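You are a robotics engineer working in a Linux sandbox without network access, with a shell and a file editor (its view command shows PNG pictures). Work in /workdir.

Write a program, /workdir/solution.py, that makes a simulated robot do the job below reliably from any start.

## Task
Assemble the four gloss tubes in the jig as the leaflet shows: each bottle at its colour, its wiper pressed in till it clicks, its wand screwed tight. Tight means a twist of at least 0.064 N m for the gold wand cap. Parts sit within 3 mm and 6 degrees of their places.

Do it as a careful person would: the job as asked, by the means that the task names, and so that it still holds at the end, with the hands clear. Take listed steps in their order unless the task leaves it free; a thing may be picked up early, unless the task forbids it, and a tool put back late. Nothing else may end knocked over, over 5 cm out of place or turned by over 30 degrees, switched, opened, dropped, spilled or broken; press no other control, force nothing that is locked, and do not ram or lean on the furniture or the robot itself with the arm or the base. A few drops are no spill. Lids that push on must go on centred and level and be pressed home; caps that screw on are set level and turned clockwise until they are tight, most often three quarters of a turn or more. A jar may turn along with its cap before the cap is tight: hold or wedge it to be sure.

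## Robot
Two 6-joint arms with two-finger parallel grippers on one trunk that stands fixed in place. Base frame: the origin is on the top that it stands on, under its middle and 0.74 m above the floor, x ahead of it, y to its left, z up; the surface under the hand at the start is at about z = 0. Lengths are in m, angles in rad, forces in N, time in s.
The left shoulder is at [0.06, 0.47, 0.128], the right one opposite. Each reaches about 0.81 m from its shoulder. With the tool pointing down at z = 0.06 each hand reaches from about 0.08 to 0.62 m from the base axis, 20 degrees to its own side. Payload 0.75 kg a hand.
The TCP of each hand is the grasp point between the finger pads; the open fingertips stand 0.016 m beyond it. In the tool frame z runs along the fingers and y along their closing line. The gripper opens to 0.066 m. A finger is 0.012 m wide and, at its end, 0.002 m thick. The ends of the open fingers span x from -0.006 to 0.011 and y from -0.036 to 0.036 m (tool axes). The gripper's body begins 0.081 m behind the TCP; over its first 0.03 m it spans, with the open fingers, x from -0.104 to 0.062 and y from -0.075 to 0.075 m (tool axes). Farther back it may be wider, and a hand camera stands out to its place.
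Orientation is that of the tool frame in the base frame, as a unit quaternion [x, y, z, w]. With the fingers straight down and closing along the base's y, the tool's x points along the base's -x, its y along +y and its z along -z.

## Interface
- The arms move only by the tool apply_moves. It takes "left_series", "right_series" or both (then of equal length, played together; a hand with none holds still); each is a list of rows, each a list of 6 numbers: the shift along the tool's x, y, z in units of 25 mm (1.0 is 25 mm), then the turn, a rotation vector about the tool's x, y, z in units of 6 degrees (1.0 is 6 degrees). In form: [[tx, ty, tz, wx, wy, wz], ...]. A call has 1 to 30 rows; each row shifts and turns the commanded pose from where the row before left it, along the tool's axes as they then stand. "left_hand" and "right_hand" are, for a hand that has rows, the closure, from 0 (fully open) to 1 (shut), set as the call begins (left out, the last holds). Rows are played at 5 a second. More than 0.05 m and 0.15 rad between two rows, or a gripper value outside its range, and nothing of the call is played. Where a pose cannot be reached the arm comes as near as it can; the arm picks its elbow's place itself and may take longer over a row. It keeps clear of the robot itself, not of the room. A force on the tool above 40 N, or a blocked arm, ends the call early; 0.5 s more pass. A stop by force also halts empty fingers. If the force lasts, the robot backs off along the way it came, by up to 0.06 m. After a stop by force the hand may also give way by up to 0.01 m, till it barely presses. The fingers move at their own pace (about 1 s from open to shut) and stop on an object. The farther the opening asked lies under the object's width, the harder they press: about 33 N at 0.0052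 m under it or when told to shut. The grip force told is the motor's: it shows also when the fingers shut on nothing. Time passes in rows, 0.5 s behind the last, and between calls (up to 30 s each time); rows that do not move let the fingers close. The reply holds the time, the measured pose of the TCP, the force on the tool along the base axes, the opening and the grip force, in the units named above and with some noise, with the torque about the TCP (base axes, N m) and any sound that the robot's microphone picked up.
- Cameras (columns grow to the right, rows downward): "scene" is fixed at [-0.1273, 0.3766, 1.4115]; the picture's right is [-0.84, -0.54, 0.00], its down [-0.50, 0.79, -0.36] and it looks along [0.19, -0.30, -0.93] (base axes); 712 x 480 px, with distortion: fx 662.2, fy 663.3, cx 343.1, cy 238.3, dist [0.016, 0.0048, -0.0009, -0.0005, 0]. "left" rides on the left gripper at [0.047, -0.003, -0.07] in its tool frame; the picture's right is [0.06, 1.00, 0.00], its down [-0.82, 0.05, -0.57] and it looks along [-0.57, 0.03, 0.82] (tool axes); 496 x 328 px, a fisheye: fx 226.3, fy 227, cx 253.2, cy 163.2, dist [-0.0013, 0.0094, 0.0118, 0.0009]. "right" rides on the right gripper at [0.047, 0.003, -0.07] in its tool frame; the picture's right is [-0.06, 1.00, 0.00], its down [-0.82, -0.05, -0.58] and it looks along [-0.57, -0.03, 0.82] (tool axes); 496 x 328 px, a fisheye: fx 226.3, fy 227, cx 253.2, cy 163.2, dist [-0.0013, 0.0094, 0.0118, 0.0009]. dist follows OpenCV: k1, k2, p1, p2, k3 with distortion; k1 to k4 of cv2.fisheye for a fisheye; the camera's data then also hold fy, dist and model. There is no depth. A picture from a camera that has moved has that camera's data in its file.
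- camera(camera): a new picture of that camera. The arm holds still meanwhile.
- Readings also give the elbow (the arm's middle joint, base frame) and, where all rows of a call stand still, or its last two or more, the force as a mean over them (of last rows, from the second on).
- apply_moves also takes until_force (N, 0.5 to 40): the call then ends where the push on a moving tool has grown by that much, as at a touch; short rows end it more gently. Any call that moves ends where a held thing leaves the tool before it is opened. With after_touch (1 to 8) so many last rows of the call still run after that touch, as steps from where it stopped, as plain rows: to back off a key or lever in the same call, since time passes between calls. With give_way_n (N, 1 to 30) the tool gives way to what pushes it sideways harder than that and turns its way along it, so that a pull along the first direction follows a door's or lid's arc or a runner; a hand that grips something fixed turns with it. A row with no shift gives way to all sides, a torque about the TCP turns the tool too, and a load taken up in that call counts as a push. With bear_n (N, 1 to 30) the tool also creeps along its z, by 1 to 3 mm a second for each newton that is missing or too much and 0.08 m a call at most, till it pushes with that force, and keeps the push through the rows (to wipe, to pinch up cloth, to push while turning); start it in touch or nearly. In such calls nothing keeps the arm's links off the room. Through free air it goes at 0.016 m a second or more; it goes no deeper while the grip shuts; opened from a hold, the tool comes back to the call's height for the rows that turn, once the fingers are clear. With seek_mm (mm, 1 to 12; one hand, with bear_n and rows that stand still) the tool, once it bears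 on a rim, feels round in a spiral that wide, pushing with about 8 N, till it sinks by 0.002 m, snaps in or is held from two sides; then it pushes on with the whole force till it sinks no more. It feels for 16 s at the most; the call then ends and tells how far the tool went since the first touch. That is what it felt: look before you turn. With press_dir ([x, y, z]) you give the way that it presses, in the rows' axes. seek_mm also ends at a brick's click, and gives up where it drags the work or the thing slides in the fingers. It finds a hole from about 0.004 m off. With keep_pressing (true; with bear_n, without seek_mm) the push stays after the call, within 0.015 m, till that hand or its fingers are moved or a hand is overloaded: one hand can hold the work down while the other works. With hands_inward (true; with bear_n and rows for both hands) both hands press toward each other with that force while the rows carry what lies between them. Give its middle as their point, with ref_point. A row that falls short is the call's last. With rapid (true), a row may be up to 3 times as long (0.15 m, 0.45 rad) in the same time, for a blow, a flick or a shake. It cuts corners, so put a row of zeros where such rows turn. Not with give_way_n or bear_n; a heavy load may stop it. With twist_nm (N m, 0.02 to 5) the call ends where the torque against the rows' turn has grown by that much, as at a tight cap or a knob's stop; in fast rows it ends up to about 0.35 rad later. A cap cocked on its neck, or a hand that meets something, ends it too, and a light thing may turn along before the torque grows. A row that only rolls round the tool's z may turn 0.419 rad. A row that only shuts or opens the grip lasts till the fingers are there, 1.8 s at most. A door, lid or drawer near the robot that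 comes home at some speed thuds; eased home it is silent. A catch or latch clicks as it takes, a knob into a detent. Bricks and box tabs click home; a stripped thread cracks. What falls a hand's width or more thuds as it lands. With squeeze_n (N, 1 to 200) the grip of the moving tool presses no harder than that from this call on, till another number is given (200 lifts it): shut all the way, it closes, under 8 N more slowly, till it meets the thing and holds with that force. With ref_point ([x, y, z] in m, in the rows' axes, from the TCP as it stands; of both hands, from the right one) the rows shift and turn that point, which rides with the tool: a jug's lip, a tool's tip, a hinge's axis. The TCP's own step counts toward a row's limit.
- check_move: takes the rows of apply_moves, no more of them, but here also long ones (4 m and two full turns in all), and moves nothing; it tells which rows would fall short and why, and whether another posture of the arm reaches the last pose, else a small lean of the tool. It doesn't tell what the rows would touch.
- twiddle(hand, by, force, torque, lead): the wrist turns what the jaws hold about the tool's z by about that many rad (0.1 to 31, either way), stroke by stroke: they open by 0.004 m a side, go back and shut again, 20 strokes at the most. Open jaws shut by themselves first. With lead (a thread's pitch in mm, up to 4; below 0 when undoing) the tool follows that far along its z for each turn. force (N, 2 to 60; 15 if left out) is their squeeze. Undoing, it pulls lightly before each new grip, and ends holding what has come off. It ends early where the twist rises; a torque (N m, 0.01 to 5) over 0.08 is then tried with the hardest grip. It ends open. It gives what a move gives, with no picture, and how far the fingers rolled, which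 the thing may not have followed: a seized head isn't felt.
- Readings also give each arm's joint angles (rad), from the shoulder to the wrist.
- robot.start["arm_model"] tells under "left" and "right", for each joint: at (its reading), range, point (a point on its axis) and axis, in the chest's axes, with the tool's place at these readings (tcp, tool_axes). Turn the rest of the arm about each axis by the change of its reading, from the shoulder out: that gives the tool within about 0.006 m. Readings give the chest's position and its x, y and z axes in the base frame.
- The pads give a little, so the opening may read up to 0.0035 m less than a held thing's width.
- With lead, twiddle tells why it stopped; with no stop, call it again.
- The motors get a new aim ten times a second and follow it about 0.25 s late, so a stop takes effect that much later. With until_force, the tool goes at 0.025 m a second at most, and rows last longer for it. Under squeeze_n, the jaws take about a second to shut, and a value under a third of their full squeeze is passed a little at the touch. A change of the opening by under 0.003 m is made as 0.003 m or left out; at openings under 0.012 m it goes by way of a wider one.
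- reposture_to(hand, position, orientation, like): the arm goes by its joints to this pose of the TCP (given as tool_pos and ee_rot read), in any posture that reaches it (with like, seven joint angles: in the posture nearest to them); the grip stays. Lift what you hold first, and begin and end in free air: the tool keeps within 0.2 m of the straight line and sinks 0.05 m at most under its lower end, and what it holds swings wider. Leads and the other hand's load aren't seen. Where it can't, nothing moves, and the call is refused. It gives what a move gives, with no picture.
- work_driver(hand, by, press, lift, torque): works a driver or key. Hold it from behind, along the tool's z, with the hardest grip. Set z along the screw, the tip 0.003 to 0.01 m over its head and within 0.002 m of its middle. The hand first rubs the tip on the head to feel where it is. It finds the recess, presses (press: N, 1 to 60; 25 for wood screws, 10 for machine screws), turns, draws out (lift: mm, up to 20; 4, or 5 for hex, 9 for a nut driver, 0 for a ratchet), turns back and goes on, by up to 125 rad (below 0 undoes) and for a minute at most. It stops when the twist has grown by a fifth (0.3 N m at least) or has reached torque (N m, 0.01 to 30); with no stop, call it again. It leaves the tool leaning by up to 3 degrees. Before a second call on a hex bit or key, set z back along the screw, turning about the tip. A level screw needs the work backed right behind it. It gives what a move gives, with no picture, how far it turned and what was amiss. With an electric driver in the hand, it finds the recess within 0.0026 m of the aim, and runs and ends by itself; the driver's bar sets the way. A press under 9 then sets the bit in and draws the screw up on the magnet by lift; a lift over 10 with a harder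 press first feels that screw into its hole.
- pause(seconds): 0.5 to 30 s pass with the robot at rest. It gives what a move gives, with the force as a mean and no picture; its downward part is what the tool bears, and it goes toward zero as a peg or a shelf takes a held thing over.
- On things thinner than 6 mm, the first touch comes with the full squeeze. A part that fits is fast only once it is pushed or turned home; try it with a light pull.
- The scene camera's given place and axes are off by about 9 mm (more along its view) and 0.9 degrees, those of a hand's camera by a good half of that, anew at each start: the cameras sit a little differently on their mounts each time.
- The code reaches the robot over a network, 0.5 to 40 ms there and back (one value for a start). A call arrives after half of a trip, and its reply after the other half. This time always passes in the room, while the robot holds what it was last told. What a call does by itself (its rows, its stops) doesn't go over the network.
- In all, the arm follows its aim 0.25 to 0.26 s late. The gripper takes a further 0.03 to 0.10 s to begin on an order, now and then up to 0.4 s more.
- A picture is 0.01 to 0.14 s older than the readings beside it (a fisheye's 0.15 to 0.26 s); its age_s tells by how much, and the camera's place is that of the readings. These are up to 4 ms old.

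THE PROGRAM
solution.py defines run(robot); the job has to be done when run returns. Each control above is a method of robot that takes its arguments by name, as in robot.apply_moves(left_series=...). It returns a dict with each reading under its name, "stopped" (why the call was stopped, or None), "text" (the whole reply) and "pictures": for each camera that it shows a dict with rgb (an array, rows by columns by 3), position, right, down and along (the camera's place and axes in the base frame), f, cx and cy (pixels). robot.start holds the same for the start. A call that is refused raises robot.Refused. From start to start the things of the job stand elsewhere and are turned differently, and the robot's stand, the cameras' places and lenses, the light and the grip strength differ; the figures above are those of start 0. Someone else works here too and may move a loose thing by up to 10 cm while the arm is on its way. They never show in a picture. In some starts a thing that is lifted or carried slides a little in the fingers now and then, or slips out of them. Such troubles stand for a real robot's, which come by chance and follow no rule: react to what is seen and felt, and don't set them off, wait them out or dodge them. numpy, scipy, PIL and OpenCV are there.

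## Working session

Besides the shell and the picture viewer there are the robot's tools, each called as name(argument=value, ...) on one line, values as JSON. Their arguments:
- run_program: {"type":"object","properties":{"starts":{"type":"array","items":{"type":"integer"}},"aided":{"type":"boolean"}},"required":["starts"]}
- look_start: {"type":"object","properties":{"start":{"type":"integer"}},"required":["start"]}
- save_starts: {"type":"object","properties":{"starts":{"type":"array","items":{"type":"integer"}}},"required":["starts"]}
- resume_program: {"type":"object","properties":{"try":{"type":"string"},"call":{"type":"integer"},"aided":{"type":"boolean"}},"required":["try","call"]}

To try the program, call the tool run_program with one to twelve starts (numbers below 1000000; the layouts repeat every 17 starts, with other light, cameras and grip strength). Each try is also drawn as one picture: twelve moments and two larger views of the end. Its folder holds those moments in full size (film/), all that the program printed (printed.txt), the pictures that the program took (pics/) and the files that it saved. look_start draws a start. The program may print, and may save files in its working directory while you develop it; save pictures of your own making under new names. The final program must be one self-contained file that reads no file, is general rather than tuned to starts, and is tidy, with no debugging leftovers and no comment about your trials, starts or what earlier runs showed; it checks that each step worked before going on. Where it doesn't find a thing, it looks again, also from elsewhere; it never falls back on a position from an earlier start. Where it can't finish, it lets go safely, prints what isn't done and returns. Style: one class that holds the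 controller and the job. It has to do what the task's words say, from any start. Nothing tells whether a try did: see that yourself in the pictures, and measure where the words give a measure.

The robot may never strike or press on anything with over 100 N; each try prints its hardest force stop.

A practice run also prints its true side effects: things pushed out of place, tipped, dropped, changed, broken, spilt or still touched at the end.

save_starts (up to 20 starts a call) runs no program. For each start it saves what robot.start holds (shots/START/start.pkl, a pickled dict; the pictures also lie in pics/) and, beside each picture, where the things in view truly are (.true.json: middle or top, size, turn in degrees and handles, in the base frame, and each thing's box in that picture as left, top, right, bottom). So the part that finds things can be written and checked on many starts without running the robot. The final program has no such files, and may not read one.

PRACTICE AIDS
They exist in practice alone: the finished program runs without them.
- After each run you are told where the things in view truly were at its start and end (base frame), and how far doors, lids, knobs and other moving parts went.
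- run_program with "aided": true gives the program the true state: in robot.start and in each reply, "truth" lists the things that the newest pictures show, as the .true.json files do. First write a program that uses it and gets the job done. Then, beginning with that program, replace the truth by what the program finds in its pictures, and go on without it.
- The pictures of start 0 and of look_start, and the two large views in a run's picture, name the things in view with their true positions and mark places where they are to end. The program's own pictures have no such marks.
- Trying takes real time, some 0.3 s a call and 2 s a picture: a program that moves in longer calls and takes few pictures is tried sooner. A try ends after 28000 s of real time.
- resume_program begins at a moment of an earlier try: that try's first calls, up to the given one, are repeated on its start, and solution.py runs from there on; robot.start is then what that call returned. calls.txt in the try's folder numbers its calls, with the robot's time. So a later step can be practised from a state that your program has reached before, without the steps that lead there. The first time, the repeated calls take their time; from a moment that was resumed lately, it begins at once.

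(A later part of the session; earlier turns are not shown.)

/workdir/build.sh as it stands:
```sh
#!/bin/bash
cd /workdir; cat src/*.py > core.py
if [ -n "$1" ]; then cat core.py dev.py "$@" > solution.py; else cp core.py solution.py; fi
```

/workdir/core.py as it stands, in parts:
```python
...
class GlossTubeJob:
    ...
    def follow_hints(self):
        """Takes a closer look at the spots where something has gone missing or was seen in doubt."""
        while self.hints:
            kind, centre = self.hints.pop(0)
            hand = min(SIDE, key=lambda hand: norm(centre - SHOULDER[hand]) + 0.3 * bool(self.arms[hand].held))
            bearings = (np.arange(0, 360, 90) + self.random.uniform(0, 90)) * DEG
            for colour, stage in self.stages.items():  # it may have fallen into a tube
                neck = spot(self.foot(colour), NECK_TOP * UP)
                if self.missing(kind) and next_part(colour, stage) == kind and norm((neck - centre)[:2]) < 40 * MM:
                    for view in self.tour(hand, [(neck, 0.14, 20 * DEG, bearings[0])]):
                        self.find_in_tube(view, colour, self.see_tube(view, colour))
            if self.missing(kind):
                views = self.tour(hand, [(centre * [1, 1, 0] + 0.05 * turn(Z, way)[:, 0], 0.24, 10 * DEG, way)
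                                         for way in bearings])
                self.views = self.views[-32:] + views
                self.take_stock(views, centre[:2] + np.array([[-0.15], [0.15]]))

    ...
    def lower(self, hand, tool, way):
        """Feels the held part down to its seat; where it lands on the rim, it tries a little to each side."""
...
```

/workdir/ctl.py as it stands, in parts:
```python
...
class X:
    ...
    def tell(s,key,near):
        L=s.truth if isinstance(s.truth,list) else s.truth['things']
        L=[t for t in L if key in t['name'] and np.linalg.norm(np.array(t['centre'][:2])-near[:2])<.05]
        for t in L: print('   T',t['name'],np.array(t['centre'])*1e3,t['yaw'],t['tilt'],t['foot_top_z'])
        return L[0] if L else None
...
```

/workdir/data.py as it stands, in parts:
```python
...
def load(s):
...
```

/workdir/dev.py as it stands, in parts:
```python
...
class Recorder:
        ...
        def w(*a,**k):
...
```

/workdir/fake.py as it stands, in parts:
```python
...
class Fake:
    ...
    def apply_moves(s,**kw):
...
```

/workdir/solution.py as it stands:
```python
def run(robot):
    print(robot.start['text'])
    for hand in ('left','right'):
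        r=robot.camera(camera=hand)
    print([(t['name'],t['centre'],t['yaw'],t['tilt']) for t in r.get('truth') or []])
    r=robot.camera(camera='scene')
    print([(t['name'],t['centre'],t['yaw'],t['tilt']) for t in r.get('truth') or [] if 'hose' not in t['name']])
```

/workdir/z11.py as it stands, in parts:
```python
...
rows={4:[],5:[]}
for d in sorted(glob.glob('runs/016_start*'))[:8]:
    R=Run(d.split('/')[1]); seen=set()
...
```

```bash
cd /workdir && ./build.sh && cat > b3.py <<'E'
import glob,pickle,re,numpy as np
from core import *
np.set_printoptions(precision=2,suppress=True,linewidth=220)
rows=[]
for d in sorted(glob.glob('runs/018_start*')+glob.glob('runs/020_start*')):
    log=pickle.load(open(d+'/log.pkl','rb')); lines=open(d+'/dev.txt').read().split('\n')
    cur=None
    for l in lines:
        p=l.split()
        if len(p)<4: continue
        if p[3]=='screw': cur=dict(run=d[5:],colour=p[4],rolls=[],shut=[])
        if cur and p[3]=='roll': cur['rolls'].append((int(p[0]),float(p[4])))
        if cur and p[3]=='fingers' and p[4]=='0': cur['shut'].append(int(p[0]))
        if cur and p[3]=='cap_is_down':
            R=[c for c,a in cur['rolls'] if c>cur['shut'][-1]]
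            hand='left' if 'left_series' in log[R[-1]][1] else 'right'
            g=lambda c,k:np.array(log[c][2][hand+k])
            tw=np.array([g(c,'_moment')[2] for c in R]); w=np.array([g(c,'_grip_width') for c in R])*1e3
            P=np.array([g(c,'_tool_pos') for c in R])*1e3
            st=[a for c,a in cur['rolls'] if c>cur['shut'][-1]]
            rows.append((cur['run'],cur['colour'],hand,len(cur['shut']),len(R),tw[-7:],w[-1]-w.max(),w[-1],norm((P[-1]-P[max(-6,-len(P))])[:2]),sum(np.array(st)==0.1),g(R[-1],'_gripper_force')))
            cur=None
for r in rows: print(r[0][4:],r[1][:3],r[2][0],r[3],r[4],r[5],'dw %.1f w %.1f move %.1f n%d f%.0f'%r[6:])
E
OMP_NUM_THREADS=1 python b3.py
```

```text
start60 pur r 3 8 [ 0.01 -0.01  0.1   0.14  0.12  0.31  0.32] dw 0.0 w 20.5 move 0.5 n4 f21
start60 ora l 3 8 [0.04 0.04 0.11 0.11 0.14 0.33 0.33] dw 0.0 w 20.8 move 1.1 n4 f20
start60 red l 3 8 [0.03 0.05 0.08 0.1  0.12 0.11 0.28] dw 0.0 w 20.8 move 0.2 n4 f20
start60 pin l 3 8 [-0.02 -0.01  0.08  0.15  0.16  0.26  0.33] dw 0.0 w 20.5 move 1.0 n4 f20
start61 pur r 3 9 [-0.01  0.06  0.22  0.23  0.25  0.19  0.19] dw 0.0 w 21.1 move 0.4 n4 f20
start61 ora r 3 9 [0.03 0.06 0.16 0.18 0.13 0.15 0.26] dw -0.2 w 20.5 move 1.3 n4 f19
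start61 red l 3 10 [0.   0.03 0.11 0.16 0.31 0.25 0.23] dw 0.0 w 20.9 move 2.0 n6 f19
start61 pin l 3 9 [0.03 0.07 0.14 0.24 0.27 0.27 0.17] dw 0.0 w 20.7 move 1.2 n4 f20
start62 pur r 3 9 [-0.02  0.08  0.28  0.21  0.18  0.25  0.34] dw -0.5 w 20.3 move 0.2 n4 f24
start62 ora l 3 9 [0.   0.07 0.27 0.17 0.28 0.38 0.29] dw 0.0 w 20.8 move 0.9 n4 f24
start62 red l 3 8 [0.01 0.02 0.09 0.12 0.14 0.25 0.35] dw 0.0 w 20.5 move 0.8 n4 f24
start62 pin l 3 9 [0.03 0.06 0.28 0.3  0.3  0.32 0.17] dw -0.6 w 20.5 move 1.4 n4 f24
start63 pur r 3 8 [0.03 0.02 0.1  0.11 0.12 0.15 0.22] dw 0.0 w 21.3 move 0.3 n4 f20
start63 ora r 3 9 [0.03 0.05 0.15 0.24 0.19 0.25 0.15] dw 0.0 w 20.9 move 0.5 n4 f20
start63 red l 3 8 [0.05 0.03 0.07 0.12 0.14 0.15 0.12] dw -0.4 w 20.5 move 0.4 n4 f19
start63 pin l 3 8 [0.03 0.   0.09 0.08 0.13 0.17 0.13] dw -0.4 w 20.5 move 0.1 n4 f19
start64 pur r 3 8 [0.02 0.01 0.1  0.12 0.17 0.23 0.27] dw 0.0 w 20.4 move 0.4 n4 f20
start64 ora r 3 8 [0.02 0.02 0.08 0.14 0.15 0.19 0.16] dw -0.3 w 20.4 move 0.4 n4 f18
start64 red l 3 8 [0.02 0.05 0.1  0.12 0.14 0.28 0.27] dw 0.0 w 20.7 move 0.4 n4 f20
start64 pin l 3 8 [0.02 0.01 0.07 0.1  0.14 0.14 0.16] dw -0.3 w 20.4 move 0.5 n4 f19
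start65 pur r 3 9 [-0.03  0.06  0.19  0.19  0.12  0.22  0.23] dw -0.2 w 20.6 move 1.1 n4 f20
start65 ora l 3 8 [-0.02 -0.01  0.09  0.09  0.17  0.24  0.25] dw 0.0 w 20.8 move 0.6 n4 f19
start65 red l 3 8 [-0.01  0.03  0.09  0.11  0.17  0.14  0.28] dw -0.2 w 20.4 move 0.5 n4 f20
start65 pin l 3 9 [0.01 0.04 0.13 0.1  0.23 0.32 0.22] dw 0.0 w 20.8 move 0.3 n4 f21
start66 pur r 3 8 [0.   0.05 0.11 0.11 0.14 0.14 0.22] dw 0.0 w 20.9 move 0.6 n4 f21
start66 ora r 3 9 [0.02 0.07 0.34 0.27 0.24 0.14 0.21] dw -0.4 w 20.1 move 0.4 n4 f22
start66 red l 3 8 [0.02 0.04 0.11 0.1  0.11 0.31 0.21] dw 0.0 w 20.9 move 0.6 n4 f20
start66 pin l 3 9 [0.02 0.08 0.19 0.24 0.27 0.3  0.24] dw -0.4 w 20.5 move 1.4 n4 f21
start67 pur r 3 8 [0.   0.02 0.1  0.15 0.13 0.38 0.32] dw 0.0 w 20.8 move 0.3 n4 f20
start67 ora l 3 9 [0.04 0.04 0.27 0.3  0.26 0.22 0.31] dw -0.3 w 20.5 move 1.6 n4 f19
start67 red l 3 10 [0.1  0.08 0.16 0.12 0.23 0.19 0.19] dw -0.3 w 20.5 move 0.2 n6 f18
start67 pin l 3 9 [0.08 0.07 0.1  0.3  0.33 0.3  0.17] dw 0.0 w 20.8 move 1.0 n4 f20
start68 pur r 3 8 [0.05 0.02 0.13 0.1  0.16 0.21 0.21] dw 0.0 w 21.2 move 1.5 n4 f19
start68 ora r 3 9 [-0.01  0.05  0.16  0.15  0.28  0.25  0.25] dw 0.0 w 20.8 move 0.9 n4 f20
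start68 red l 3 9 [0.   0.07 0.21 0.14 0.23 0.26 0.22] dw 0.0 w 20.8 move 0.1 n4 f20
start68 pin l 3 8 [0.02 0.   0.08 0.08 0.11 0.13 0.27] dw 0.0 w 20.8 move 0.4 n4 f20
start69 pur r 3 8 [0.   0.07 0.09 0.13 0.17 0.29 0.22] dw -0.2 w 20.7 move 0.4 n4 f19
start69 ora l 3 9 [0.06 0.07 0.29 0.24 0.21 0.15 0.18] dw -0.6 w 20.3 move 0.3 n4 f18
start69 red l 3 8 [0.01 0.04 0.1  0.09 0.14 0.18 0.27] dw 0.0 w 21.1 move 0.5 n4 f18
start69 pin l 3 9 [0.   0.06 0.2  0.29 0.24 0.14 0.1 ] dw -0.4 w 20.5 move 1.2 n4 f17
start72 pur r 3 8 [ 0.01 -0.01  0.09  0.12  0.14  0.3   0.23] dw 0.0 w 20.8 move 0.6 n4 f19
start72 ora l 3 8 [0.   0.01 0.09 0.12 0.16 0.28 0.34] dw 0.0 w 20.5 move 0.5 n4 f19
start72 red l 3 8 [0.   0.   0.08 0.12 0.15 0.15 0.35] dw 0.0 w 20.5 move 0.1 n4 f18
start72 pin l 3 8 [ 0.02 -0.01  0.13  0.12  0.15  0.23  0.22] dw -0.5 w 20.5 move 0.6 n4 f17
start73 pur r 3 10 [0.02 0.   0.11 0.15 0.24 0.21 0.17] dw -0.3 w 20.5 move 0.8 n6 f17
start73 ora r 3 8 [0.04 0.04 0.1  0.14 0.1  0.31 0.28] dw 0.0 w 20.8 move 0.5 n4 f18
start73 red l 3 9 [0.02 0.05 0.26 0.19 0.19 0.26 0.3 ] dw -0.3 w 20.8 move 0.9 n4 f17
start73 pin l 3 9 [-0.01  0.09  0.13  0.2   0.3   0.23  0.22] dw 0.0 w 20.8 move 0.8 n4 f18
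start75 pur r 3 8 [0.05 0.   0.08 0.14 0.15 0.26 0.24] dw 0.0 w 20.8 move 0.4 n4 f20
start75 ora r 3 8 [ 0.02 -0.01  0.13  0.14  0.12  0.35  0.28] dw 0.0 w 20.6 move 0.3 n4 f20
start75 red l 3 10 [0.08 0.03 0.09 0.07 0.08 0.15 0.12] dw 0.0 w 20.6 move 0.1 n7 f20
start75 pin l 3 8 [0.06 0.03 0.08 0.16 0.21 0.27 0.22] dw -0.4 w 20.6 move 0.7 n4 f19
start77 pur r 3 8 [0.03 0.02 0.11 0.1  0.1  0.15 0.26] dw 0.0 w 20.5 move 0.1 n4 f19
start77 ora r 3 8 [-0.01  0.    0.09  0.12  0.16  0.15  0.27] dw 0.0 w 20.5 move 0.2 n4 f18
start77 red l 3 9 [-0.01  0.04  0.14  0.17  0.27  0.22  0.18] dw 0.0 w 20.8 move 0.7 n4 f18
start77 pin l 3 8 [-0.03  0.05  0.12  0.13  0.11  0.2   0.13] dw -0.3 w 20.5 move 1.4 n4 f17
start79 pur r 3 9 [0.02 0.04 0.29 0.29 0.28 0.27 0.35] dw -0.5 w 20.5 move 0.1 n4 f18
start79 ora l 3 8 [0.06 0.07 0.11 0.11 0.12 0.25 0.19] dw -0.2 w 20.8 move 1.6 n4 f19
start79 red l 3 8 [0.03 0.04 0.11 0.13 0.15 0.27 0.29] dw 0.0 w 20.8 move 0.6 n4 f19
start79 pin l 3 10 [-0.02  0.01  0.16  0.21  0.23  0.34  0.35] dw 0.0 w 20.8 move 0.6 n6 f19
start80 pur r 3 8 [0.05 0.01 0.09 0.15 0.11 0.26 0.22] dw 0.0 w 21.1 move 1.1 n4 f22
start80 ora r 3 8 [0.02 0.03 0.06 0.12 0.1  0.12 0.18] dw 0.0 w 20.3 move 0.6 n4 f22
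start80 red l 3 8 [-0.02  0.02  0.09  0.13  0.15  0.25  0.17] dw -0.5 w 20.3 move 0.4 n4 f22
start80 pin l 3 9 [0.07 0.02 0.07 0.11 0.12 0.17 0.14] dw 0.0 w 20.3 move 0.2 n6 f22
start81 pur r 3 9 [0.06 0.05 0.26 0.27 0.23 0.14 0.13] dw -0.3 w 20.5 move 0.4 n4 f20
start81 ora r 3 9 [0.07 0.07 0.14 0.13 0.14 0.25 0.25] dw 0.0 w 20.8 move 0.6 n4 f19
start81 red l 3 9 [-0.02  0.07  0.18  0.2   0.11  0.21  0.27] dw -0.5 w 20.3 move 0.2 n4 f18
start81 pin l 3 8 [0.02 0.01 0.08 0.15 0.13 0.15 0.09] dw -0.6 w 20.5 move 1.2 n4 f18
start82 pur r 3 9 [0.02 0.07 0.22 0.24 0.21 0.28 0.36] dw -0.3 w 20.6 move 0.4 n4 f20
start82 ora l 3 8 [0.01 0.01 0.1  0.12 0.11 0.25 0.21] dw 0.0 w 21.1 move 0.4 n4 f20
start82 red l 3 10 [0.   0.08 0.15 0.24 0.24 0.16 0.24] dw -0.5 w 20.4 move 0.6 n6 f20
start82 pin l 3 8 [0.01 0.05 0.08 0.09 0.11 0.12 0.24] dw 0.0 w 21.1 move 0.9 n4 f20
start83 pur r 3 9 [0.04 0.07 0.21 0.29 0.31 0.27 0.2 ] dw 0.0 w 20.9 move 1.0 n4 f20
start83 ora r 3 9 [0.03 0.08 0.3  0.29 0.23 0.26 0.32] dw -0.4 w 20.5 move 1.4 n4 f18
start83 red l 3 8 [0.04 0.02 0.08 0.11 0.1  0.18 0.2 ] dw -0.4 w 20.5 move 0.4 n4 f18
start83 pin l 3 9 [0.04 0.07 0.33 0.37 0.34 0.22 0.25] dw -0.4 w 20.5 move 0.3 n4 f18
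start84 pur r 3 9 [0.07 0.06 0.29 0.27 0.23 0.15 0.24] dw -0.3 w 20.5 move 0.9 n4 f20
start84 ora l 3 9 [0.01 0.06 0.21 0.26 0.26 0.25 0.34] dw -0.6 w 20.5 move 0.4 n4 f20
start84 red l 3 10 [0.13 0.07 0.15 0.13 0.29 0.27 0.19] dw 0.0 w 20.8 move 0.4 n6 f20
start84 pin l 3 9 [0.03 0.06 0.13 0.29 0.18 0.2  0.29] dw -0.3 w 20.5 move 0.7 n4 f18
```

```bash
cd /workdir && cat > solution.py <<'E'
import numpy as np
def run(robot):
    def show(r):
        print(r['t'],r['stopped'],r['left_tool_pos'],r['left_ft_force'],r['left_moment'],r['left_grip_width'],r['left_gripper_force'],r['left_joint angles'],[l for l in r['text'].split('\n') if not l.startswith(('t:','left_','right_','chest','left j'))])
        c=robot.camera(camera='left')
        print('   ',[(t['name'][:4],t['centre'],t['yaw'],t['tilt']) for t in c.get('truth') or [] if 'jig' in t['name'] or (abs(t['centre'][1]-.1)<.02 and t['centre'][0]<.3)])
    show(robot.start)
    for i in range(4):
        show(robot.apply_moves(left_series=[[0,0,.1*3/6.283/25,0,0,.1/.10472]]))
E
```

```text
(no output)
```

resume_program(try="019_start72", call=932, aided=true)

```text
start 72: the program ran to its end; ended at 1278 s after 9 calls; force stops 0; side effects: gloss wand2 is still touched; picture: runs/022_start72/film.png
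truly, at the start (base frame, m): capping jig middle [0.268, 0.073, 0.017], turned -90.0 degrees; pink gloss bottle middle [0.354, 0.208, 0.037], turned 33.0 degrees; red gloss bottle middle [0.18, 0.392, 0.037], turned 62.0 degrees; orange gloss bottle middle [0.123, 0.296, 0.037], turned -2.0 degrees; purple gloss bottle middle [0.326, 0.357, 0.043], turned -88.0 degrees; neck wiper middle [0.16, -0.066, 0.006], turned 81.0 degrees; gold wand cap middle [0.283, -0.095, 0.011], turned 157.0 degrees; neck wiper middle [0.237, -0.2, 0.014], turned -176.0 degrees; gold wand cap middle [0.307, -0.365, 0.01], turned 144.0 degrees; neck wiper middle [0.152, -0.314, 0.006], turned 133.0 degrees; gold wand cap middle [0.371, -0.161, 0.011], turned -13.0 degrees; neck wiper middle [0.154, -0.234, 0.006], turned -95.0 degrees; gold wand cap middle [0.38, -0.336, 0.011], turned -95.0 degrees; wand rack middle [0.288, -0.198, 0.034], turned -90.0 degrees; gloss tube leaflet middle [0.539, 0.033, 0.133], turned -92.0 degrees; bottle board middle [0.295, 0.324, 0.008], turned -88.0 degrees
truly, at the end (base frame, m): capping jig middle [0.272, 0.073, 0.017], turned -92.0 degrees; pink gloss bottle middle [0.284, 0.159, 0.047], turned -2.0 degrees; red gloss bottle middle [0.282, 0.1, 0.048], turned 88.0 degrees; orange gloss bottle middle [0.279, 0.043, 0.047], turned -3.0 degrees; purple gloss bottle middle [0.277, -0.015, 0.047], turned 178.0 degrees; gold wand cap middle [0.284, 0.159, 0.067], turned 140.0 degrees; gold wand cap middle [0.277, -0.015, 0.061], turned -151.0 degrees; gold wand cap middle [0.283, 0.1, 0.062], turned -145.0 degrees; bottle board middle [0.295, 0.324, 0.008], turned -88.0 degrees; gloss tube leaflet middle [0.539, 0.033, 0.133], turned -92.0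 degrees; wand rack middle [0.288, -0.197, 0.034], turned -90.0 degrees; black hose plug middle [0.421, -0.407, 0.007], turned 0.0 degrees; black air hose middle [0.443, -0.295, 0.004]; black hose plug middle [0.465, -0.407, 0.007], turned 0.0 degrees; black hose plug middle [0.506, -0.407, 0.007], turned 0.0 degrees; black air hose middle [0.528, -0.295, 0.004]
1273.0 None [0.2703, 0.0919, 0.1084] [-1.4, -2.3, 1.9] [0.2, 0.18, 0.29] 0.0203 18.8 [1.072, 0.269, 0.0, 1.62, -0.021, 1.201, 0.885] []
    [('capp', [0.268, 0.073, 0.017], -90.0, 0), ('red ', [0.277, 0.101, 0.048], 90.0, 3), ('neck', [0.279, 0.1, 0.079], 86.0, 3), ('gold', [0.278, 0.101, 0.062], -143.0, 3)]
1273.7 None [0.2704, 0.0921, 0.1087] [-2.2, -0.1, 1.4] [0.17, 0.04, 0.21] 0.0195 16.3 [1.072, 0.267, 0.0, 1.621, -0.021, 1.201, 0.773] []
    [('capp', [0.268, 0.073, 0.017], -90.0, 1), ('red ', [0.278, 0.101, 0.048], 90.0, 4), ('neck', [0.28, 0.1, 0.08], 86.0, 4), ('gold', [0.279, 0.1, 0.062], -143.0, 4)]
1275.0 None [0.2707, 0.0931, 0.1087] [-3.1, 2.3, -0.3] [-0.06, 0.02, 0.1] 0.0187 16.7 [1.072, 0.267, 0.0, 1.621, -0.024, 1.203, 0.67] []
    [('capp', [0.27, 0.073, 0.017], -91.0, 0), ('red ', [0.28, 0.101, 0.048], 89.0, 3), ('neck', [0.281, 0.1, 0.08], 85.0, 3), ('gold', [0.28, 0.1, 0.062], -144.0, 3)]
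1276.2 None [0.271, 0.0936, 0.1088] [-2.1, 1.3, -0.2] [0.07, 0.06, 0.05] 0.018 16.7 [1.07, 0.265, 0.0, 1.621, -0.023, 1.204, 0.564] []
    [('capp', [0.271, 0.073, 0.017], -92.0, 0), ('red ', [0.281, 0.101, 0.048], 88.0, 4), ('neck', [0.282, 0.099, 0.08], 85.0, 4), ('gold', [0.281, 0.1, 0.062], -145.0, 4)]
1277.5 None [0.2721, 0.0942, 0.1091] [-1.7, 2.5, -0.1] [0.08, 0.06, 0.16] 0.0173 17.6 [1.07, 0.265, 0.0, 1.621, -0.028, 1.203, 0.473] []
    [('capp', [0.272, 0.073, 0.017], -92.0, 0), ('red ', [0.282, 0.1, 0.048], 88.0, 3), ('neck', [0.284, 0.099, 0.08], 84.0, 3), ('gold', [0.283, 0.1, 0.062], -145.0, 3)]
```

```bash
cd /workdir && ./build.sh && cat > b4.py <<'E'
import glob,pickle,re,numpy as np
from core import *
np.set_printoptions(precision=2,suppress=True,linewidth=220)
rows=[]
def cap(log,c,colour):
    T=log[c][2]['truth']; b=[t for t in T if colour in t['name']][0]
    k=min((t for t in T if 'wand cap' in t['name']),key=lambda t:norm(np.subtract(t['centre'],b['centre'])[:2]))
    return k['yaw']-b['yaw'],k['centre'][2],k['foot_top_z'][1]
for d in sorted(glob.glob('runs/016_start*')+glob.glob('runs/018_start*')+glob.glob('runs/020_start*')):
    log=pickle.load(open(d+'/log.pkl','rb')); lines=open(d+'/dev.txt').read().split('\n')
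    cur=None
    for l in lines:
        p=l.split()
        if len(p)<4: continue
        if p[3]=='screw': cur=dict(run=d[5:],colour=p[4],rolls=[],shut=[],fr=[])
        if cur and p[3]=='see_tube' and not cur['shut']: cur['first']=int(p[0])
        if cur and p[3]=='roll':
            cur['rolls'].append((int(p[0]),float(p[4])))
            if p[4]=='0.05': cur['fr'].append(int(p[0]))
        if cur and p[3]=='fingers' and p[4]=='0': cur['shut'].append(int(p[0]))
        if cur and p[3]=='cap_is_down':
            R=[c for c,a in cur['rolls'] if c>cur['shut'][-1]]
            hand='left' if 'left_series' in log[R[-1]][1] else 'right'
            g=lambda c,k:np.array(log[c][2][hand+k])
            fr=np.array([g(c,'_moment')[2] for c in cur['fr']])
            tw=np.array([g(c,'_moment')[2] for c in R])-fr.mean()
            st=[a for c,a in cur['rolls'] if c>cur['shut'][-1]]
            try: a,b=cap(log,cur['first'],cur['colour']),cap(log,int(p[0]),cur['colour'])
            except Exception: cur=None; continue
            tot=(a[0]-b[0]+180)%360-180+720
            rows.append((tot,cur['run'],cur['colour'],hand,fr.mean(),fr.std(),tw[-7:],st[-7:],a[2],b[2]))
            cur=None
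rows.sort(key=lambda r:r[0]); pickle.dump(rows,open('tw.pkl','wb'))
for r in rows[:45]+rows[-12:]: print(r[0],r[1][:3]+r[1][9:],r[2][:3],r[3][0],'fr %.2f+-%.2f'%r[4:6],r[6],''.join('.' if s==.1 else 'o' for s in r[7]),r[8],r[9])
print(len(rows),np.unique([r[0] for r in rows],return_counts=True))
E
OMP_NUM_THREADS=1 python b4.py
```

```text
719.0 01862 ora l fr 0.02+-0.02 [-0.02  0.06  0.26  0.15  0.27  0.36  0.27] ooo.... 0.11 0.104
719.0 01862 pin l fr 0.01+-0.02 [0.02 0.05 0.27 0.29 0.29 0.31 0.16] ooo.... 0.11 0.104
719.0 01869 pur r fr 0.01+-0.03 [-0.01  0.06  0.08  0.12  0.16  0.28  0.21] ooo.... 0.11 0.104
719.0 02075 pur r fr 0.01+-0.02 [ 0.05 -0.01  0.07  0.14  0.14  0.26  0.23] ooo.... 0.11 0.104
719.0 02079 pin l fr -0.00+-0.02 [-0.02  0.01  0.16  0.21  0.23  0.34  0.35] .oo.... 0.11 0.104
719.0 02080 pin l fr 0.00+-0.03 [0.07 0.02 0.07 0.11 0.12 0.17 0.14] o...... 0.11 0.104
719.0 02081 ora r fr 0.03+-0.02 [0.04 0.04 0.11 0.1  0.11 0.22 0.22] ooo.... 0.11 0.104
720.0 01860 pur r fr 0.00+-0.02 [ 0.01 -0.01  0.1   0.14  0.12  0.31  0.32] ooo.... 0.11 0.104
720.0 01860 ora l fr 0.01+-0.02 [0.03 0.03 0.1  0.1  0.13 0.32 0.32] ooo.... 0.11 0.104
720.0 01860 red l fr 0.00+-0.02 [0.03 0.05 0.08 0.1  0.12 0.11 0.28] ooo.... 0.11 0.104
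720.0 01860 pin l fr 0.01+-0.03 [-0.03 -0.02  0.07  0.14  0.15  0.25  0.32] ooo.... 0.11 0.104
720.0 01861 pur r fr 0.03+-0.03 [-0.04  0.03  0.2   0.21  0.23  0.17  0.17] ooo.... 0.11 0.104
720.0 01861 ora r fr 0.02+-0.01 [0.01 0.04 0.14 0.16 0.11 0.13 0.24] ooo.... 0.11 0.104
720.0 01861 pin l fr 0.02+-0.02 [0.01 0.05 0.12 0.22 0.25 0.25 0.15] ooo.... 0.11 0.104
720.0 01862 pur r fr 0.02+-0.02 [-0.04  0.06  0.26  0.19  0.16  0.23  0.32] ooo.... 0.11 0.104
720.0 01862 red l fr 0.01+-0.03 [0.   0.01 0.08 0.11 0.13 0.24 0.34] ooo.... 0.11 0.104
720.0 01863 red l fr 0.00+-0.02 [0.05 0.03 0.07 0.12 0.14 0.15 0.12] ooo.... 0.11 0.104
720.0 01863 pin l fr 0.01+-0.01 [ 0.02 -0.01  0.08  0.07  0.12  0.16  0.12] ooo.... 0.11 0.104
720.0 01864 pur r fr -0.00+-0.03 [0.02 0.01 0.1  0.12 0.17 0.23 0.27] ooo.... 0.11 0.104
720.0 01864 ora r fr 0.01+-0.01 [0.01 0.01 0.07 0.13 0.14 0.18 0.15] ooo.... 0.11 0.104
720.0 01864 red l fr 0.01+-0.02 [0.01 0.04 0.09 0.11 0.13 0.27 0.26] ooo.... 0.11 0.104
720.0 01864 pin l fr -0.00+-0.02 [0.02 0.01 0.07 0.1  0.14 0.14 0.16] ooo.... 0.11 0.104
720.0 01865 pur r fr 0.02+-0.02 [-0.05  0.04  0.17  0.17  0.1   0.2   0.21] ooo.... 0.11 0.104
720.0 01865 ora l fr 0.01+-0.01 [-0.03 -0.01  0.08  0.08  0.17  0.23  0.24] ooo.... 0.11 0.104
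720.0 01865 red l fr 0.01+-0.01 [-0.02  0.02  0.08  0.1   0.16  0.13  0.27] ooo.... 0.11 0.104
720.0 01865 pin l fr 0.01+-0.02 [0.   0.03 0.12 0.09 0.22 0.31 0.21] ooo.... 0.11 0.104
720.0 01866 ora r fr 0.01+-0.03 [0.01 0.06 0.33 0.26 0.23 0.13 0.2 ] ooo.... 0.11 0.104
720.0 01866 red l fr 0.01+-0.03 [0.01 0.03 0.1  0.09 0.1  0.3  0.2 ] ooo.... 0.11 0.104
720.0 01866 pin l fr 0.04+-0.01 [-0.02  0.04  0.15  0.2   0.24  0.27  0.2 ] ooo.... 0.11 0.104
720.0 01867 pur r fr 0.00+-0.01 [-0.    0.02  0.1   0.15  0.13  0.38  0.32] ooo.... 0.11 0.104
720.0 01867 ora l fr 0.01+-0.01 [0.03 0.03 0.26 0.29 0.25 0.21 0.3 ] ooo.... 0.11 0.104
720.0 01867 red l fr 0.03+-0.03 [0.07 0.05 0.13 0.09 0.2  0.16 0.16] o...... 0.11 0.104
720.0 01867 pin l fr 0.03+-0.03 [0.05 0.04 0.07 0.27 0.3  0.27 0.14] ooo.... 0.11 0.104
720.0 01868 pin l fr 0.01+-0.03 [ 0.01 -0.01  0.07  0.07  0.1   0.12  0.27] ooo.... 0.11 0.104
720.0 01869 ora l fr 0.01+-0.02 [0.05 0.06 0.28 0.23 0.2  0.14 0.17] ooo.... 0.11 0.104
720.0 01869 red l fr 0.01+-0.03 [-0.    0.03  0.09  0.07  0.12  0.16  0.26] ooo.... 0.11 0.104
720.0 01869 pin l fr 0.01+-0.01 [-0.01  0.04  0.18  0.27  0.22  0.12  0.09] ooo.... 0.11 0.104
720.0 02072 pur r fr 0.01+-0.02 [-0.   -0.03  0.07  0.1   0.12  0.28  0.22] ooo.... 0.11 0.104
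720.0 02072 red l fr 0.01+-0.02 [-0.01 -0.01  0.07  0.11  0.14  0.14  0.34] ooo.... 0.11 0.104
720.0 02072 pin l fr 0.00+-0.02 [ 0.02 -0.01  0.13  0.12  0.15  0.23  0.22] ooo.... 0.11 0.104
720.0 02073 pur r fr -0.01+-0.02 [0.03 0.01 0.12 0.16 0.25 0.22 0.18] ooo.... 0.11 0.104
720.0 02073 ora r fr 0.01+-0.02 [0.03 0.03 0.09 0.13 0.09 0.3  0.27] ooo.... 0.11 0.104
720.0 02073 red l fr 0.01+-0.03 [0.01 0.04 0.25 0.18 0.18 0.25 0.29] ooo.... 0.11 0.104
720.0 02073 pin l fr 0.04+-0.03 [-0.05  0.05  0.09  0.16  0.26  0.19  0.18] ooo.... 0.11 0.104
720.0 02075 ora r fr 0.02+-0.01 [ 0.   -0.03  0.12  0.12  0.1   0.33  0.27] ooo.... 0.11 0.104
721.0 01863 ora r fr 0.01+-0.01 [0.01 0.04 0.14 0.22 0.17 0.23 0.14] ooo.... 0.11 0.104
721.0 01866 pur r fr 0.01+-0.02 [-0.01  0.04  0.1   0.1   0.13  0.13  0.21] ooo.... 0.11 0.104
721.0 01868 pur r fr 0.01+-0.02 [0.04 0.01 0.12 0.09 0.15 0.2  0.2 ] ooo.... 0.11 0.104
721.0 01868 ora r fr 0.01+-0.02 [-0.02  0.04  0.15  0.14  0.27  0.24  0.24] ooo.... 0.11 0.104
721.0 01868 red l fr 0.01+-0.02 [-0.01  0.06  0.2   0.13  0.22  0.25  0.21] ooo.... 0.11 0.104
721.0 02072 ora l fr 0.02+-0.02 [-0.02 -0.01  0.07  0.1   0.14  0.26  0.32] ooo.... 0.11 0.104
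721.0 02075 pin l fr 0.01+-0.01 [0.05 0.02 0.07 0.15 0.2  0.26 0.21] ooo.... 0.11 0.104
721.0 02077 pur r fr 0.01+-0.02 [0.02 0.01 0.1  0.09 0.09 0.14 0.25] ooo.... 0.11 0.104
721.0 02077 ora r fr 0.01+-0.03 [-0.02 -0.01  0.08  0.11  0.15  0.14  0.26] ooo.... 0.11 0.104
721.0 02077 red l fr 0.03+-0.03 [-0.04  0.01  0.11  0.14  0.24  0.19  0.15] ooo.... 0.11 0.104
721.0 02081 red l fr 0.02+-0.03 [-0.04  0.05  0.16  0.18  0.09  0.19  0.25] ooo.... 0.11 0.104
721.0 02084 red l fr 0.02+-0.02 [0.11 0.05 0.13 0.11 0.27 0.25 0.17] o...... 0.11 0.104
80 (array([719., 720., 721.]), array([ 7, 59, 14]))
```

```bash
cd /workdir; python - <<'E'
import glob,pickle
n=0
for f in sorted(glob.glob('runs/01[4-8]_start*/log.pkl')):
    log=pickle.load(open(f,'rb'))
    for i,e in enumerate(log):
        if e[2].get('stopped') and 'force' in str(e[2]['stopped']).lower():
            print(f,i,e[2]['stopped'],[l for l in e[2]['text'].split('\n') if not l.startswith(('t:','left','right','chest'))]); n+=1
print(n)
E
awk '{printf "%s%s%.1f%s ", ($1%10==0?"\n"$1": ":""),"",$2-p,($4=="camera"?"C":$4=="pause"?"p":""); p=$2} END{print ""}' runs/019_start75/calls.txt | sed -n 10,70p | paste - - - | sed 's/0\.0C/C/g; s/0\.1C/C/g; s/1\.0p //g; s/1\.1p //g; s/0\./\./g'
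```

```text
runs/014_start9/log.pkl 780 stopped in row 9 (left hand): the force on the tool passed its limit at 52 N (the readings are from after the stop); the commanded pose is now the measured one ['stops so far: 1, the hardest at 52 N', 'stopped in row 9 (left hand): the force on the tool passed its limit at 52 N (the readings are from after the stop); the commanded pose is now the measured one']
runs/014_start9/log.pkl 784 stopped in row 5 (left hand): the force on the tool passed its limit at 61 N (the readings are from after the stop); the commanded pose is now the measured one ['stops so far: 2, the hardest at 61 N', 'stopped in row 5 (left hand): the force on the tool passed its limit at 61 N (the readings are from after the stop); the commanded pose is now the measured one']
runs/014_start9/log.pkl 785 stopped in row 3 (left hand): the force on the tool passed its limit at 52 N (the readings are from after the stop); the commanded pose is now the measured one ['stops so far: 3, the hardest at 61 N', 'stopped in row 3 (left hand): the force on the tool passed its limit at 52 N (the readings are from after the stop); the commanded pose is now the measured one']
runs/014_start9/log.pkl 798 stopped in row 5 (left hand): the force on the tool passed its limit at 53 N (the readings are from after the stop); the commanded pose is now the measured one ['stops so far: 4, the hardest at 61 N', 'stopped in row 5 (left hand): the force on the tool passed its limit at 53 N (the readings are from after the stop); the commanded pose is now the measured one']
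runs/014_start9/log.pkl 876 stopped in row 6 (left hand): the force on the tool passed its limit at 40 N (the readings are from after the stop); the commanded pose is now the measured one ['stops so far: 5, the hardest at 61 N', 'stopped in row 6 (left hand): the force on the tool passed its limit at 40 N (the readings are from after the stop); the commanded pose is now the measured one']
runs/014_start9/log.pkl 933 stopped in row 5 (left hand): the force on the tool passed its limit at 43 N (the readings are from after the stop); the commanded pose is now the measured one ['stops so far: 6, the hardest at 61 N', 'stopped in row 5 (left hand): the force on the tool passed its limit at 43 N (the readings are from after the stop); the commanded pose is now the measured one']
runs/014_start9/log.pkl 943 stopped in row 21 (left hand): the force on the tool passed its limit at 48 N (the readings are from after the stop); the commanded pose is now the measured one ['stops so far: 7, the hardest at 61 N', 'stopped in row 21 (left hand): the force on the tool passed its limit at 48 N (the readings are from after the stop); the commanded pose is now the measured one']
runs/014_start9/log.pkl 947 stopped in row 4 (left hand): the force on the tool passed its limit at 68 N (the readings are from after the stop); the commanded pose is now the measured one ['stops so far: 8, the hardest at 68 N', 'stopped in row 4 (left hand): the force on the tool passed its limit at 68 N (the readings are from after the stop); the commanded pose is now the measured one']
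runs/014_start9/log.pkl 998 stopped in row 11 (left hand): the force on the tool passed its limit at 41 N (the readings are from after the stop); the commanded pose is now the measured one ['stops so far: 9, the hardest at 68 N', 'stopped in row 11 (left hand): the force on the tool passed its limit at 41 N (the readings are from after the stop); the commanded pose is now the measured one']
runs/014_start9/log.pkl 1002 stopped in row 5 (left hand): the force on the tool passed its limit at 55 N (the readings are from after the stop); the commanded pose is now the measured one ['stops so far: 10, the hardest at 68 N', 'stopped in row 5 (left hand): the force on the tool passed its limit at 55 N (the readings are from after the stop); the commanded pose is now the measured one']
runs/014_start9/log.pkl 1003 stopped in row 2 (left hand): the force on the tool passed its limit at 48 N (the readings are from after the stop); the commanded pose is now the measured one ['stops so far: 11, the hardest at 68 N', 'stopped in row 2 (left hand): the force on the tool passed its limit at 48 N (the readings are from after the stop); the commanded pose is now the measured one']
runs/014_start9/log.pkl 1007 stopped in row 4 (left hand): the force on the tool passed its limit at 47 N (the readings are from after the stop); the commanded pose is now the measured one ['stops so far: 12, the hardest at 68 N', 'stopped in row 4 (left hand): the force on the tool passed its limit at 47 N (the readings are from after the stop); the commanded pose is now the measured one']
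runs/014_start9/log.pkl 1035 stopped in row 8 (left hand): the force on the tool passed its limit at 53 N (the readings are from after the stop); the commanded pose is now the measured one ['stops so far: 13, the hardest at 68 N', 'stopped in row 8 (left hand): the force on the tool passed its limit at 53 N (the readings are from after the stop); the commanded pose is now the measured one']
runs/014_start9/log.pkl 1092 stopped in row 13 (left hand): the force on the tool passed its limit at 40 N (the readings are from after the stop); the commanded pose is now the measured one ['stops so far: 14, the hardest at 68 N', 'stopped in row 13 (left hand): the force on the tool passed its limit at 40 N (the readings are from after the stop); the commanded pose is now the measured one']
runs/014_start9/log.pkl 1093 stopped in row 5 (left hand): the force on the tool passed its limit at 40 N (the readings are from after the stop); the commanded pose is now the measured one ['stops so far: 15, the hardest at 68 N', 'stopped in row 5 (left hand): the force on the tool passed its limit at 40 N (the readings are from after the stop); the commanded pose is now the measured one']
runs/014_start9/log.pkl 1094 stopped in row 4 (left hand): the force on the tool passed its limit at 57 N (the readings are from after the stop); the commanded pose is now the measured one ['stops so far: 16, the hardest at 68 N', 'stopped in row 4 (left hand): the force on the tool passed its limit at 57 N (the readings are from after the stop); the commanded pose is now the measured one']
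runs/014_start9/log.pkl 1095 stopped in row 3 (left hand): the force on the tool passed its limit at 60 N (the readings are from after the stop); the commanded pose is now the measured one ['stops so far: 17, the hardest at 68 N', 'stopped in row 3 (left hand): the force on the tool passed its limit at 60 N (the readings are from after the stop); the commanded pose is now the measured one']
runs/014_start9/log.pkl 1162 stopped in row 9 (left hand): the force on the tool passed its limit at 46 N (the readings are from after the stop); the commanded pose is now the measured one ['stops so far: 18, the hardest at 68 N', 'stopped in row 9 (left hand): the force on the tool passed its limit at 46 N (the readings are from after the stop); the commanded pose is now the measured one']
runs/014_start9/log.pkl 1166 stopped in row 4 (left hand): the force on the tool passed its limit at 67 N (the readings are from after the stop); the commanded pose is now the measured one ['stops so far: 19, the hardest at 68 N', 'stopped in row 4 (left hand): the force on the tool passed its limit at 67 N (the readings are from after the stop); the commanded pose is now the measured one']
runs/014_start9/log.pkl 1172 stopped (left hand): the force on the tool passed its limit at 40 N (the readings are from after the stop); the commanded pose is now the measured one ['stops so far: 21, the hardest at 68 N', 'stopped (left hand): the force on the tool passed its limit at 40 N (the readings are from after the stop); the commanded pose is now the measured one']
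runs/014_start9/log.pkl 1314 stopped in row 4 (left hand): the force on the tool passed its limit at 62 N (the readings are from after the stop); the commanded pose is now the measured one ['stops so far: 22, the hardest at 68 N', 'stopped in row 4 (left hand): the force on the tool passed its limit at 62 N (the readings are from after the stop); the commanded pose is now the measured one']
runs/014_start9/log.pkl 1365 stopped in row 11 (left hand): the force on the tool passed its limit at 40 N (the readings are from after the stop); the commanded pose is now the measured one ['stops so far: 23, the hardest at 68 N', 'stopped in row 11 (left hand): the force on the tool passed its limit at 40 N (the readings are from after the stop); the commanded pose is now the measured one']
runs/014_start9/log.pkl 1369 stopped in row 6 (left hand): the force on the tool passed its limit at 53 N (the readings are from after the stop); the commanded pose is now the measured one ['stops so far: 24, the hardest at 68 N', 'stopped in row 6 (left hand): the force on the tool passed its limit at 53 N (the readings are from after the stop); the commanded pose is now the measured one']
runs/014_start9/log.pkl 1376 stopped in row 5 (left hand): the force on the tool passed its limit at 60 N (the readings are from after the stop); the commanded pose is now the measured one ['stops so far: 25, the hardest at 68 N', 'stopped in row 5 (left hand): the force on the tool passed its limit at 60 N (the readings are from after the stop); the commanded pose is now the measured one']
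runs/014_start9/log.pkl 1433 stopped in row 4 (left hand): the force on the tool passed its limit at 54 N (the readings are from after the stop); the commanded pose is now the measured one ['stops so far: 26, the hardest at 68 N', 'stopped in row 4 (left hand): the force on the tool passed its limit at 54 N (the readings are from after the stop); the commanded pose is now the measured one']
runs/014_start9/log.pkl 1434 stopped in row 2 (left hand): the force on the tool passed its limit at 56 N (the readings are from after the stop); the commanded pose is now the measured one ['stops so far: 27, the hardest at 68 N', 'stopped in row 2 (left hand): the force on the tool passed its limit at 56 N (the readings are from after the stop); the commanded pose is now the measured one']
runs/014_start9/log.pkl 1447 stopped in row 5 (left hand): the force on the tool passed its limit at 42 N (the readings are from after the stop); the commanded pose is now the measured one ['stops so far: 28, the hardest at 68 N', 'stopped in row 5 (left hand): the force on the tool passed its limit at 42 N (the readings are from after the stop); the commanded pose is now the measured one']
runs/014_start9/log.pkl 1504 stopped in row 4 (left hand): the force on the tool passed its limit at 55 N (the readings are from after the stop); the commanded pose is now the measured one ['stops so far: 29, the hardest at 68 N', 'stopped in row 4 (left hand): the force on the tool passed its limit at 55 N (the readings are from after the stop); the commanded pose is now the measured one']
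runs/014_start9/log.pkl 1565 stopped in row 9 (left hand): the force on the tool passed its limit at 50 N (the readings are from after the stop); the commanded pose is now the measured one ['stops so far: 30, the hardest at 68 N', 'stopped in row 9 (left hand): the force on the tool passed its limit at 50 N (the readings are from after the stop); the commanded pose is now the measured one']
runs/014_start9/log.pkl 1569 stopped in row 5 (left hand): the force on the tool passed its limit at 59 N (the readings are from after the stop); the commanded pose is now the measured one ['stops so far: 31, the hardest at 68 N', 'stopped in row 5 (left hand): the force on the tool passed its limit at 59 N (the readings are from after the stop); the commanded pose is now the measured one']
runs/015_start12/log.pkl 665 stopped in row 4 (right hand): the force on the tool passed its limit at 55 N (the readings are from after the stop); the commanded pose is now the measured one ['stops so far: 1, the hardest at 55 N', 'stopped in row 4 (right hand): the force on the tool passed its limit at 55 N (the readings are from after the stop); the commanded pose is now the measured one']
runs/015_start3/log.pkl 665 stopped in row 1 (right hand): the force on the tool passed its limit at 43 N (the readings are from after the stop); the commanded pose is now the measured one ['stops so far: 1, the hardest at 43 N', 'stopped in row 1 (right hand): the force on the tool passed its limit at 43 N (the readings are from after the stop); the commanded pose is now the measured one']
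runs/015_start3/log.pkl 686 stopped in row 1 (right hand): the force on the tool passed its limit at 41 N (the readings are from after the stop); the commanded pose is now the measured one ['stops so far: 2, the hardest at 43 N', 'stopped in row 1 (right hand): the force on the tool passed its limit at 41 N (the readings are from after the stop); the commanded pose is now the measured one']
runs/015_start3/log.pkl 706 stopped in row 1 (right hand): the force on the tool passed its limit at 43 N (the readings are from after the stop); the commanded pose is now the measured one ['stops so far: 3, the hardest at 43 N', 'stopped in row 1 (right hand): the force on the tool passed its limit at 43 N (the readings are from after the stop); the commanded pose is now the measured one']
runs/015_start3/log.pkl 727 stopped in row 1 (right hand): the force on the tool passed its limit at 44 N (the readings are from after the stop); the commanded pose is now the measured one ['stops so far: 4, the hardest at 44 N', 'stopped in row 1 (right hand): the force on the tool passed its limit at 44 N (the readings are from after the stop); the commanded pose is now the measured one']
runs/015_start4/log.pkl 1108 stopped in row 1 (left hand): the force on the tool passed its limit at 44 N (the readings are from after the stop); the commanded pose is now the measured one ['stops so far: 1, the hardest at 44 N', 'stopped in row 1 (left hand): the force on the tool passed its limit at 44 N (the readings are from after the stop); the commanded pose is now the measured one']
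runs/015_start4/log.pkl 1192 stopped in row 1 (left hand): the force on the tool passed its limit at 44 N (the readings are from after the stop); the commanded pose is now the measured one ['stops so far: 2, the hardest at 44 N', 'stopped in row 1 (left hand): the force on the tool passed its limit at 44 N (the readings are from after the stop); the commanded pose is now the measured one']
runs/015_start4/log.pkl 1219 stopped in row 1 (left hand): the force on the tool passed its limit at 42 N (the readings are from after the stop); the commanded pose is now the measured one ['stops so far: 3, the hardest at 44 N', 'stopped in row 1 (left hand): the force on the tool passed its limit at 42 N (the readings are from after the stop); the commanded pose is now the measured one']
runs/015_start4/log.pkl 1234 stopped in row 1 (left hand): the force on the tool passed its limit at 43 N (the readings are from after the stop); the commanded pose is now the measured one ['stops so far: 4, the hardest at 44 N', 'stopped in row 1 (left hand): the force on the tool passed its limit at 43 N (the readings are from after the stop); the commanded pose is now the measured one']
runs/015_start8/log.pkl 658 stopped in row 4 (right hand): the force on the tool passed its limit at 50 N (the readings are from after the stop); the commanded pose is now the measured one ['stops so far: 1, the hardest at 50 N', 'stopped in row 4 (right hand): the force on the tool passed its limit at 50 N (the readings are from after the stop); the commanded pose is now the measured one']
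runs/016_start41/log.pkl 565 stopped in row 1 (right hand): the force on the tool passed its limit at 43 N (the readings are from after the stop); the commanded pose is now the measured one ['stops so far: 1, the hardest at 43 N', 'stopped in row 1 (right hand): the force on the tool passed its limit at 43 N (the readings are from after the stop); the commanded pose is now the measured one']
runs/017_start48/log.pkl 248 stopped in row 3 (left hand): the force on the tool passed its limit at 41 N (the readings are from after the stop); the commanded pose is now the measured one ['stops so far: 1, the hardest at 41 N', 'stopped in row 3 (left hand): the force on the tool passed its limit at 41 N (the readings are from after the stop); the commanded pose is now the measured one']
42
90: C 2.5 C 34.5 C 2.2 	100: C 1.2 .7 .7 .8 .8 1.1 .7 1.1 1.5 	110: 3.3 C 2.4 C 1.8 .7 .7 .7 
120: .7 .7 .7 .7 .7 .9 .7 .9 .7 .7 	130: .9 1.1 C 3.1 C 2.4 .7 	140: C 1.3 1.1 .7 .7 .8 1.1 1.5 2.2 
150: C 2.3 C 1.8 .7 .8 .7 .7 .8 	160: .6 .9 .7 .7 .9 .9 .9 .7 .9 1.1 	170: C 3.7 C 2.1 C 1.2 .7 
180: .7 .7 .7 1.1 .7 .7 .7 1.1 1.5 4.4 	190: C 2.4 C 2.0 .9 .7 .7 .7 	200: .7 .7 .7 .7 .9 .7 .7 .9 .7 1.1 
210: 1.1 C 2.8 C 2.0 C 1.2 	220: 1.1 .7 1.0 1.5 1.8 C 2.6 .7 	230: C 2.0 .7 .7 .9 .9 .9 .9 .7 .9 
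240: 1.1 C 8.3 1.9 C 2.6 .7 	250: C .9 .9 .7 1.7 1.5 2.0 C 2.4 	260: .8 .7 .7 C 2.1 .7 .7 .7 .9 
270: .7 .7 .9 .9 C 1.0 C 2.5 	280: .7 .7 .7 C 1.2 .7 .7 .7 .8 	290: .7 .7 1.7 1.5 3.5 C 3.1 .7 
300: C 2.3 .7 .7 .7 .7 .9 .7 .7 1.1 	310: .9 C 8.8 C 3.0 .7 C 	320: 1.0 .7 .7 .7 .8 1.7 1.5 3.2 C 
330: 2.7 C 1.9 .7 .7 .7 .7 .7 .7 	340: .7 1.1 .7 .7 1.1 .9 C 9.6 	350: C 2.7 .8 C 1.1 .9 .7 .7 1.8 
360: 1.5 3.7 C 2.7 .7 .7 C 2.5 	370: .7 .7 .7 .7 .7 .7 .9 .7 .7 1.1 	380: .9 C 4.8 C 3.7 .7 C 
390: 4.0 1.2 .7 .7 .8 .7 .7 .8 .7 1.3 	400: 1.5 C 4.0 .7 .7 C 4.0 .9 	410: .7 .7 .7 .7 .7 1.5 3.9 2.8 C 
420: 4.0 .7 C 3.2 .7 .7 .7 .7 .7 	430: .7 .7 .8 1.3 1.4 C 3.7 C 	440: 3.1 .7 .7 .7 .8 .6 .8 .7 1.1 12.3 
450: C 3.6 C 1.3 .8 .7 .7 .7 	460: .9 .7 .7 .7 1.1 1.5 6.8 C 2.7 	470: C 5.2 .7 .7 .9 C 4.5 .7 
480: .9 .9 1.1 1.1 1.1 .9 .8 .9 1.1 	490: C 14.1 4.5 C 2.9 C 1.1 .7 	500: .7 .7 .8 .9 .7 1.1 1.5 7.2 C 
510: 3.5 C 5.9 .8 .7 C 5.0 .8 	520: .7 1.1 .9 1.1 1.1 .9 .9 .7 .9 1.1 	530: C 15.0 C 2.9 .7 .7 C 
540: 1.2 .7 .8 .7 .7 .9 .7 .7 .7 .9 	550: 1.5 7.9 2.5 C 3.0 C 6.0 	560: C 5.3 .7 .7 .7 .7 .7 .9 .7 .8 
570: .9 .7 1.1 1.1 .9 .9 .7 1.2 1.1 	580: C 16.8 3.9 C 2.8 .8 .7 C 	590: 1.3 .7 .9 .7 1.0 .7 .9 1.7 6.7 3.1 
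600: C 3.7 .8 .7 .7 .7 1.3 .7 .9 	610: 1.5 6.9 C 3.1 .7 C 1.2 .7 	620: .9 .7 .7 .9 .7 .7 .7 .9 1.5 6.3 
630: C 2.9 C 6.4 .7 .7 .8 	640: C 5.8 .8 .7 .7 .7 .7 1.0 .7 1.0 	650: 1.1 .9 .9 .7 .9 1.1 C 7.9 
660: C 4.9 .7 .7 .7 .7 C 4.7 .7 	670: 1.2 1.3 .7 .8 .7 1.6 .6 .8 .7 .7 	680: .7 .7 .7 .7 .7 .7 .7 .7 .7 .9 
690: .7 .7 .7 .7 .9 3.3 .7 .8 .6 1.6 		
```

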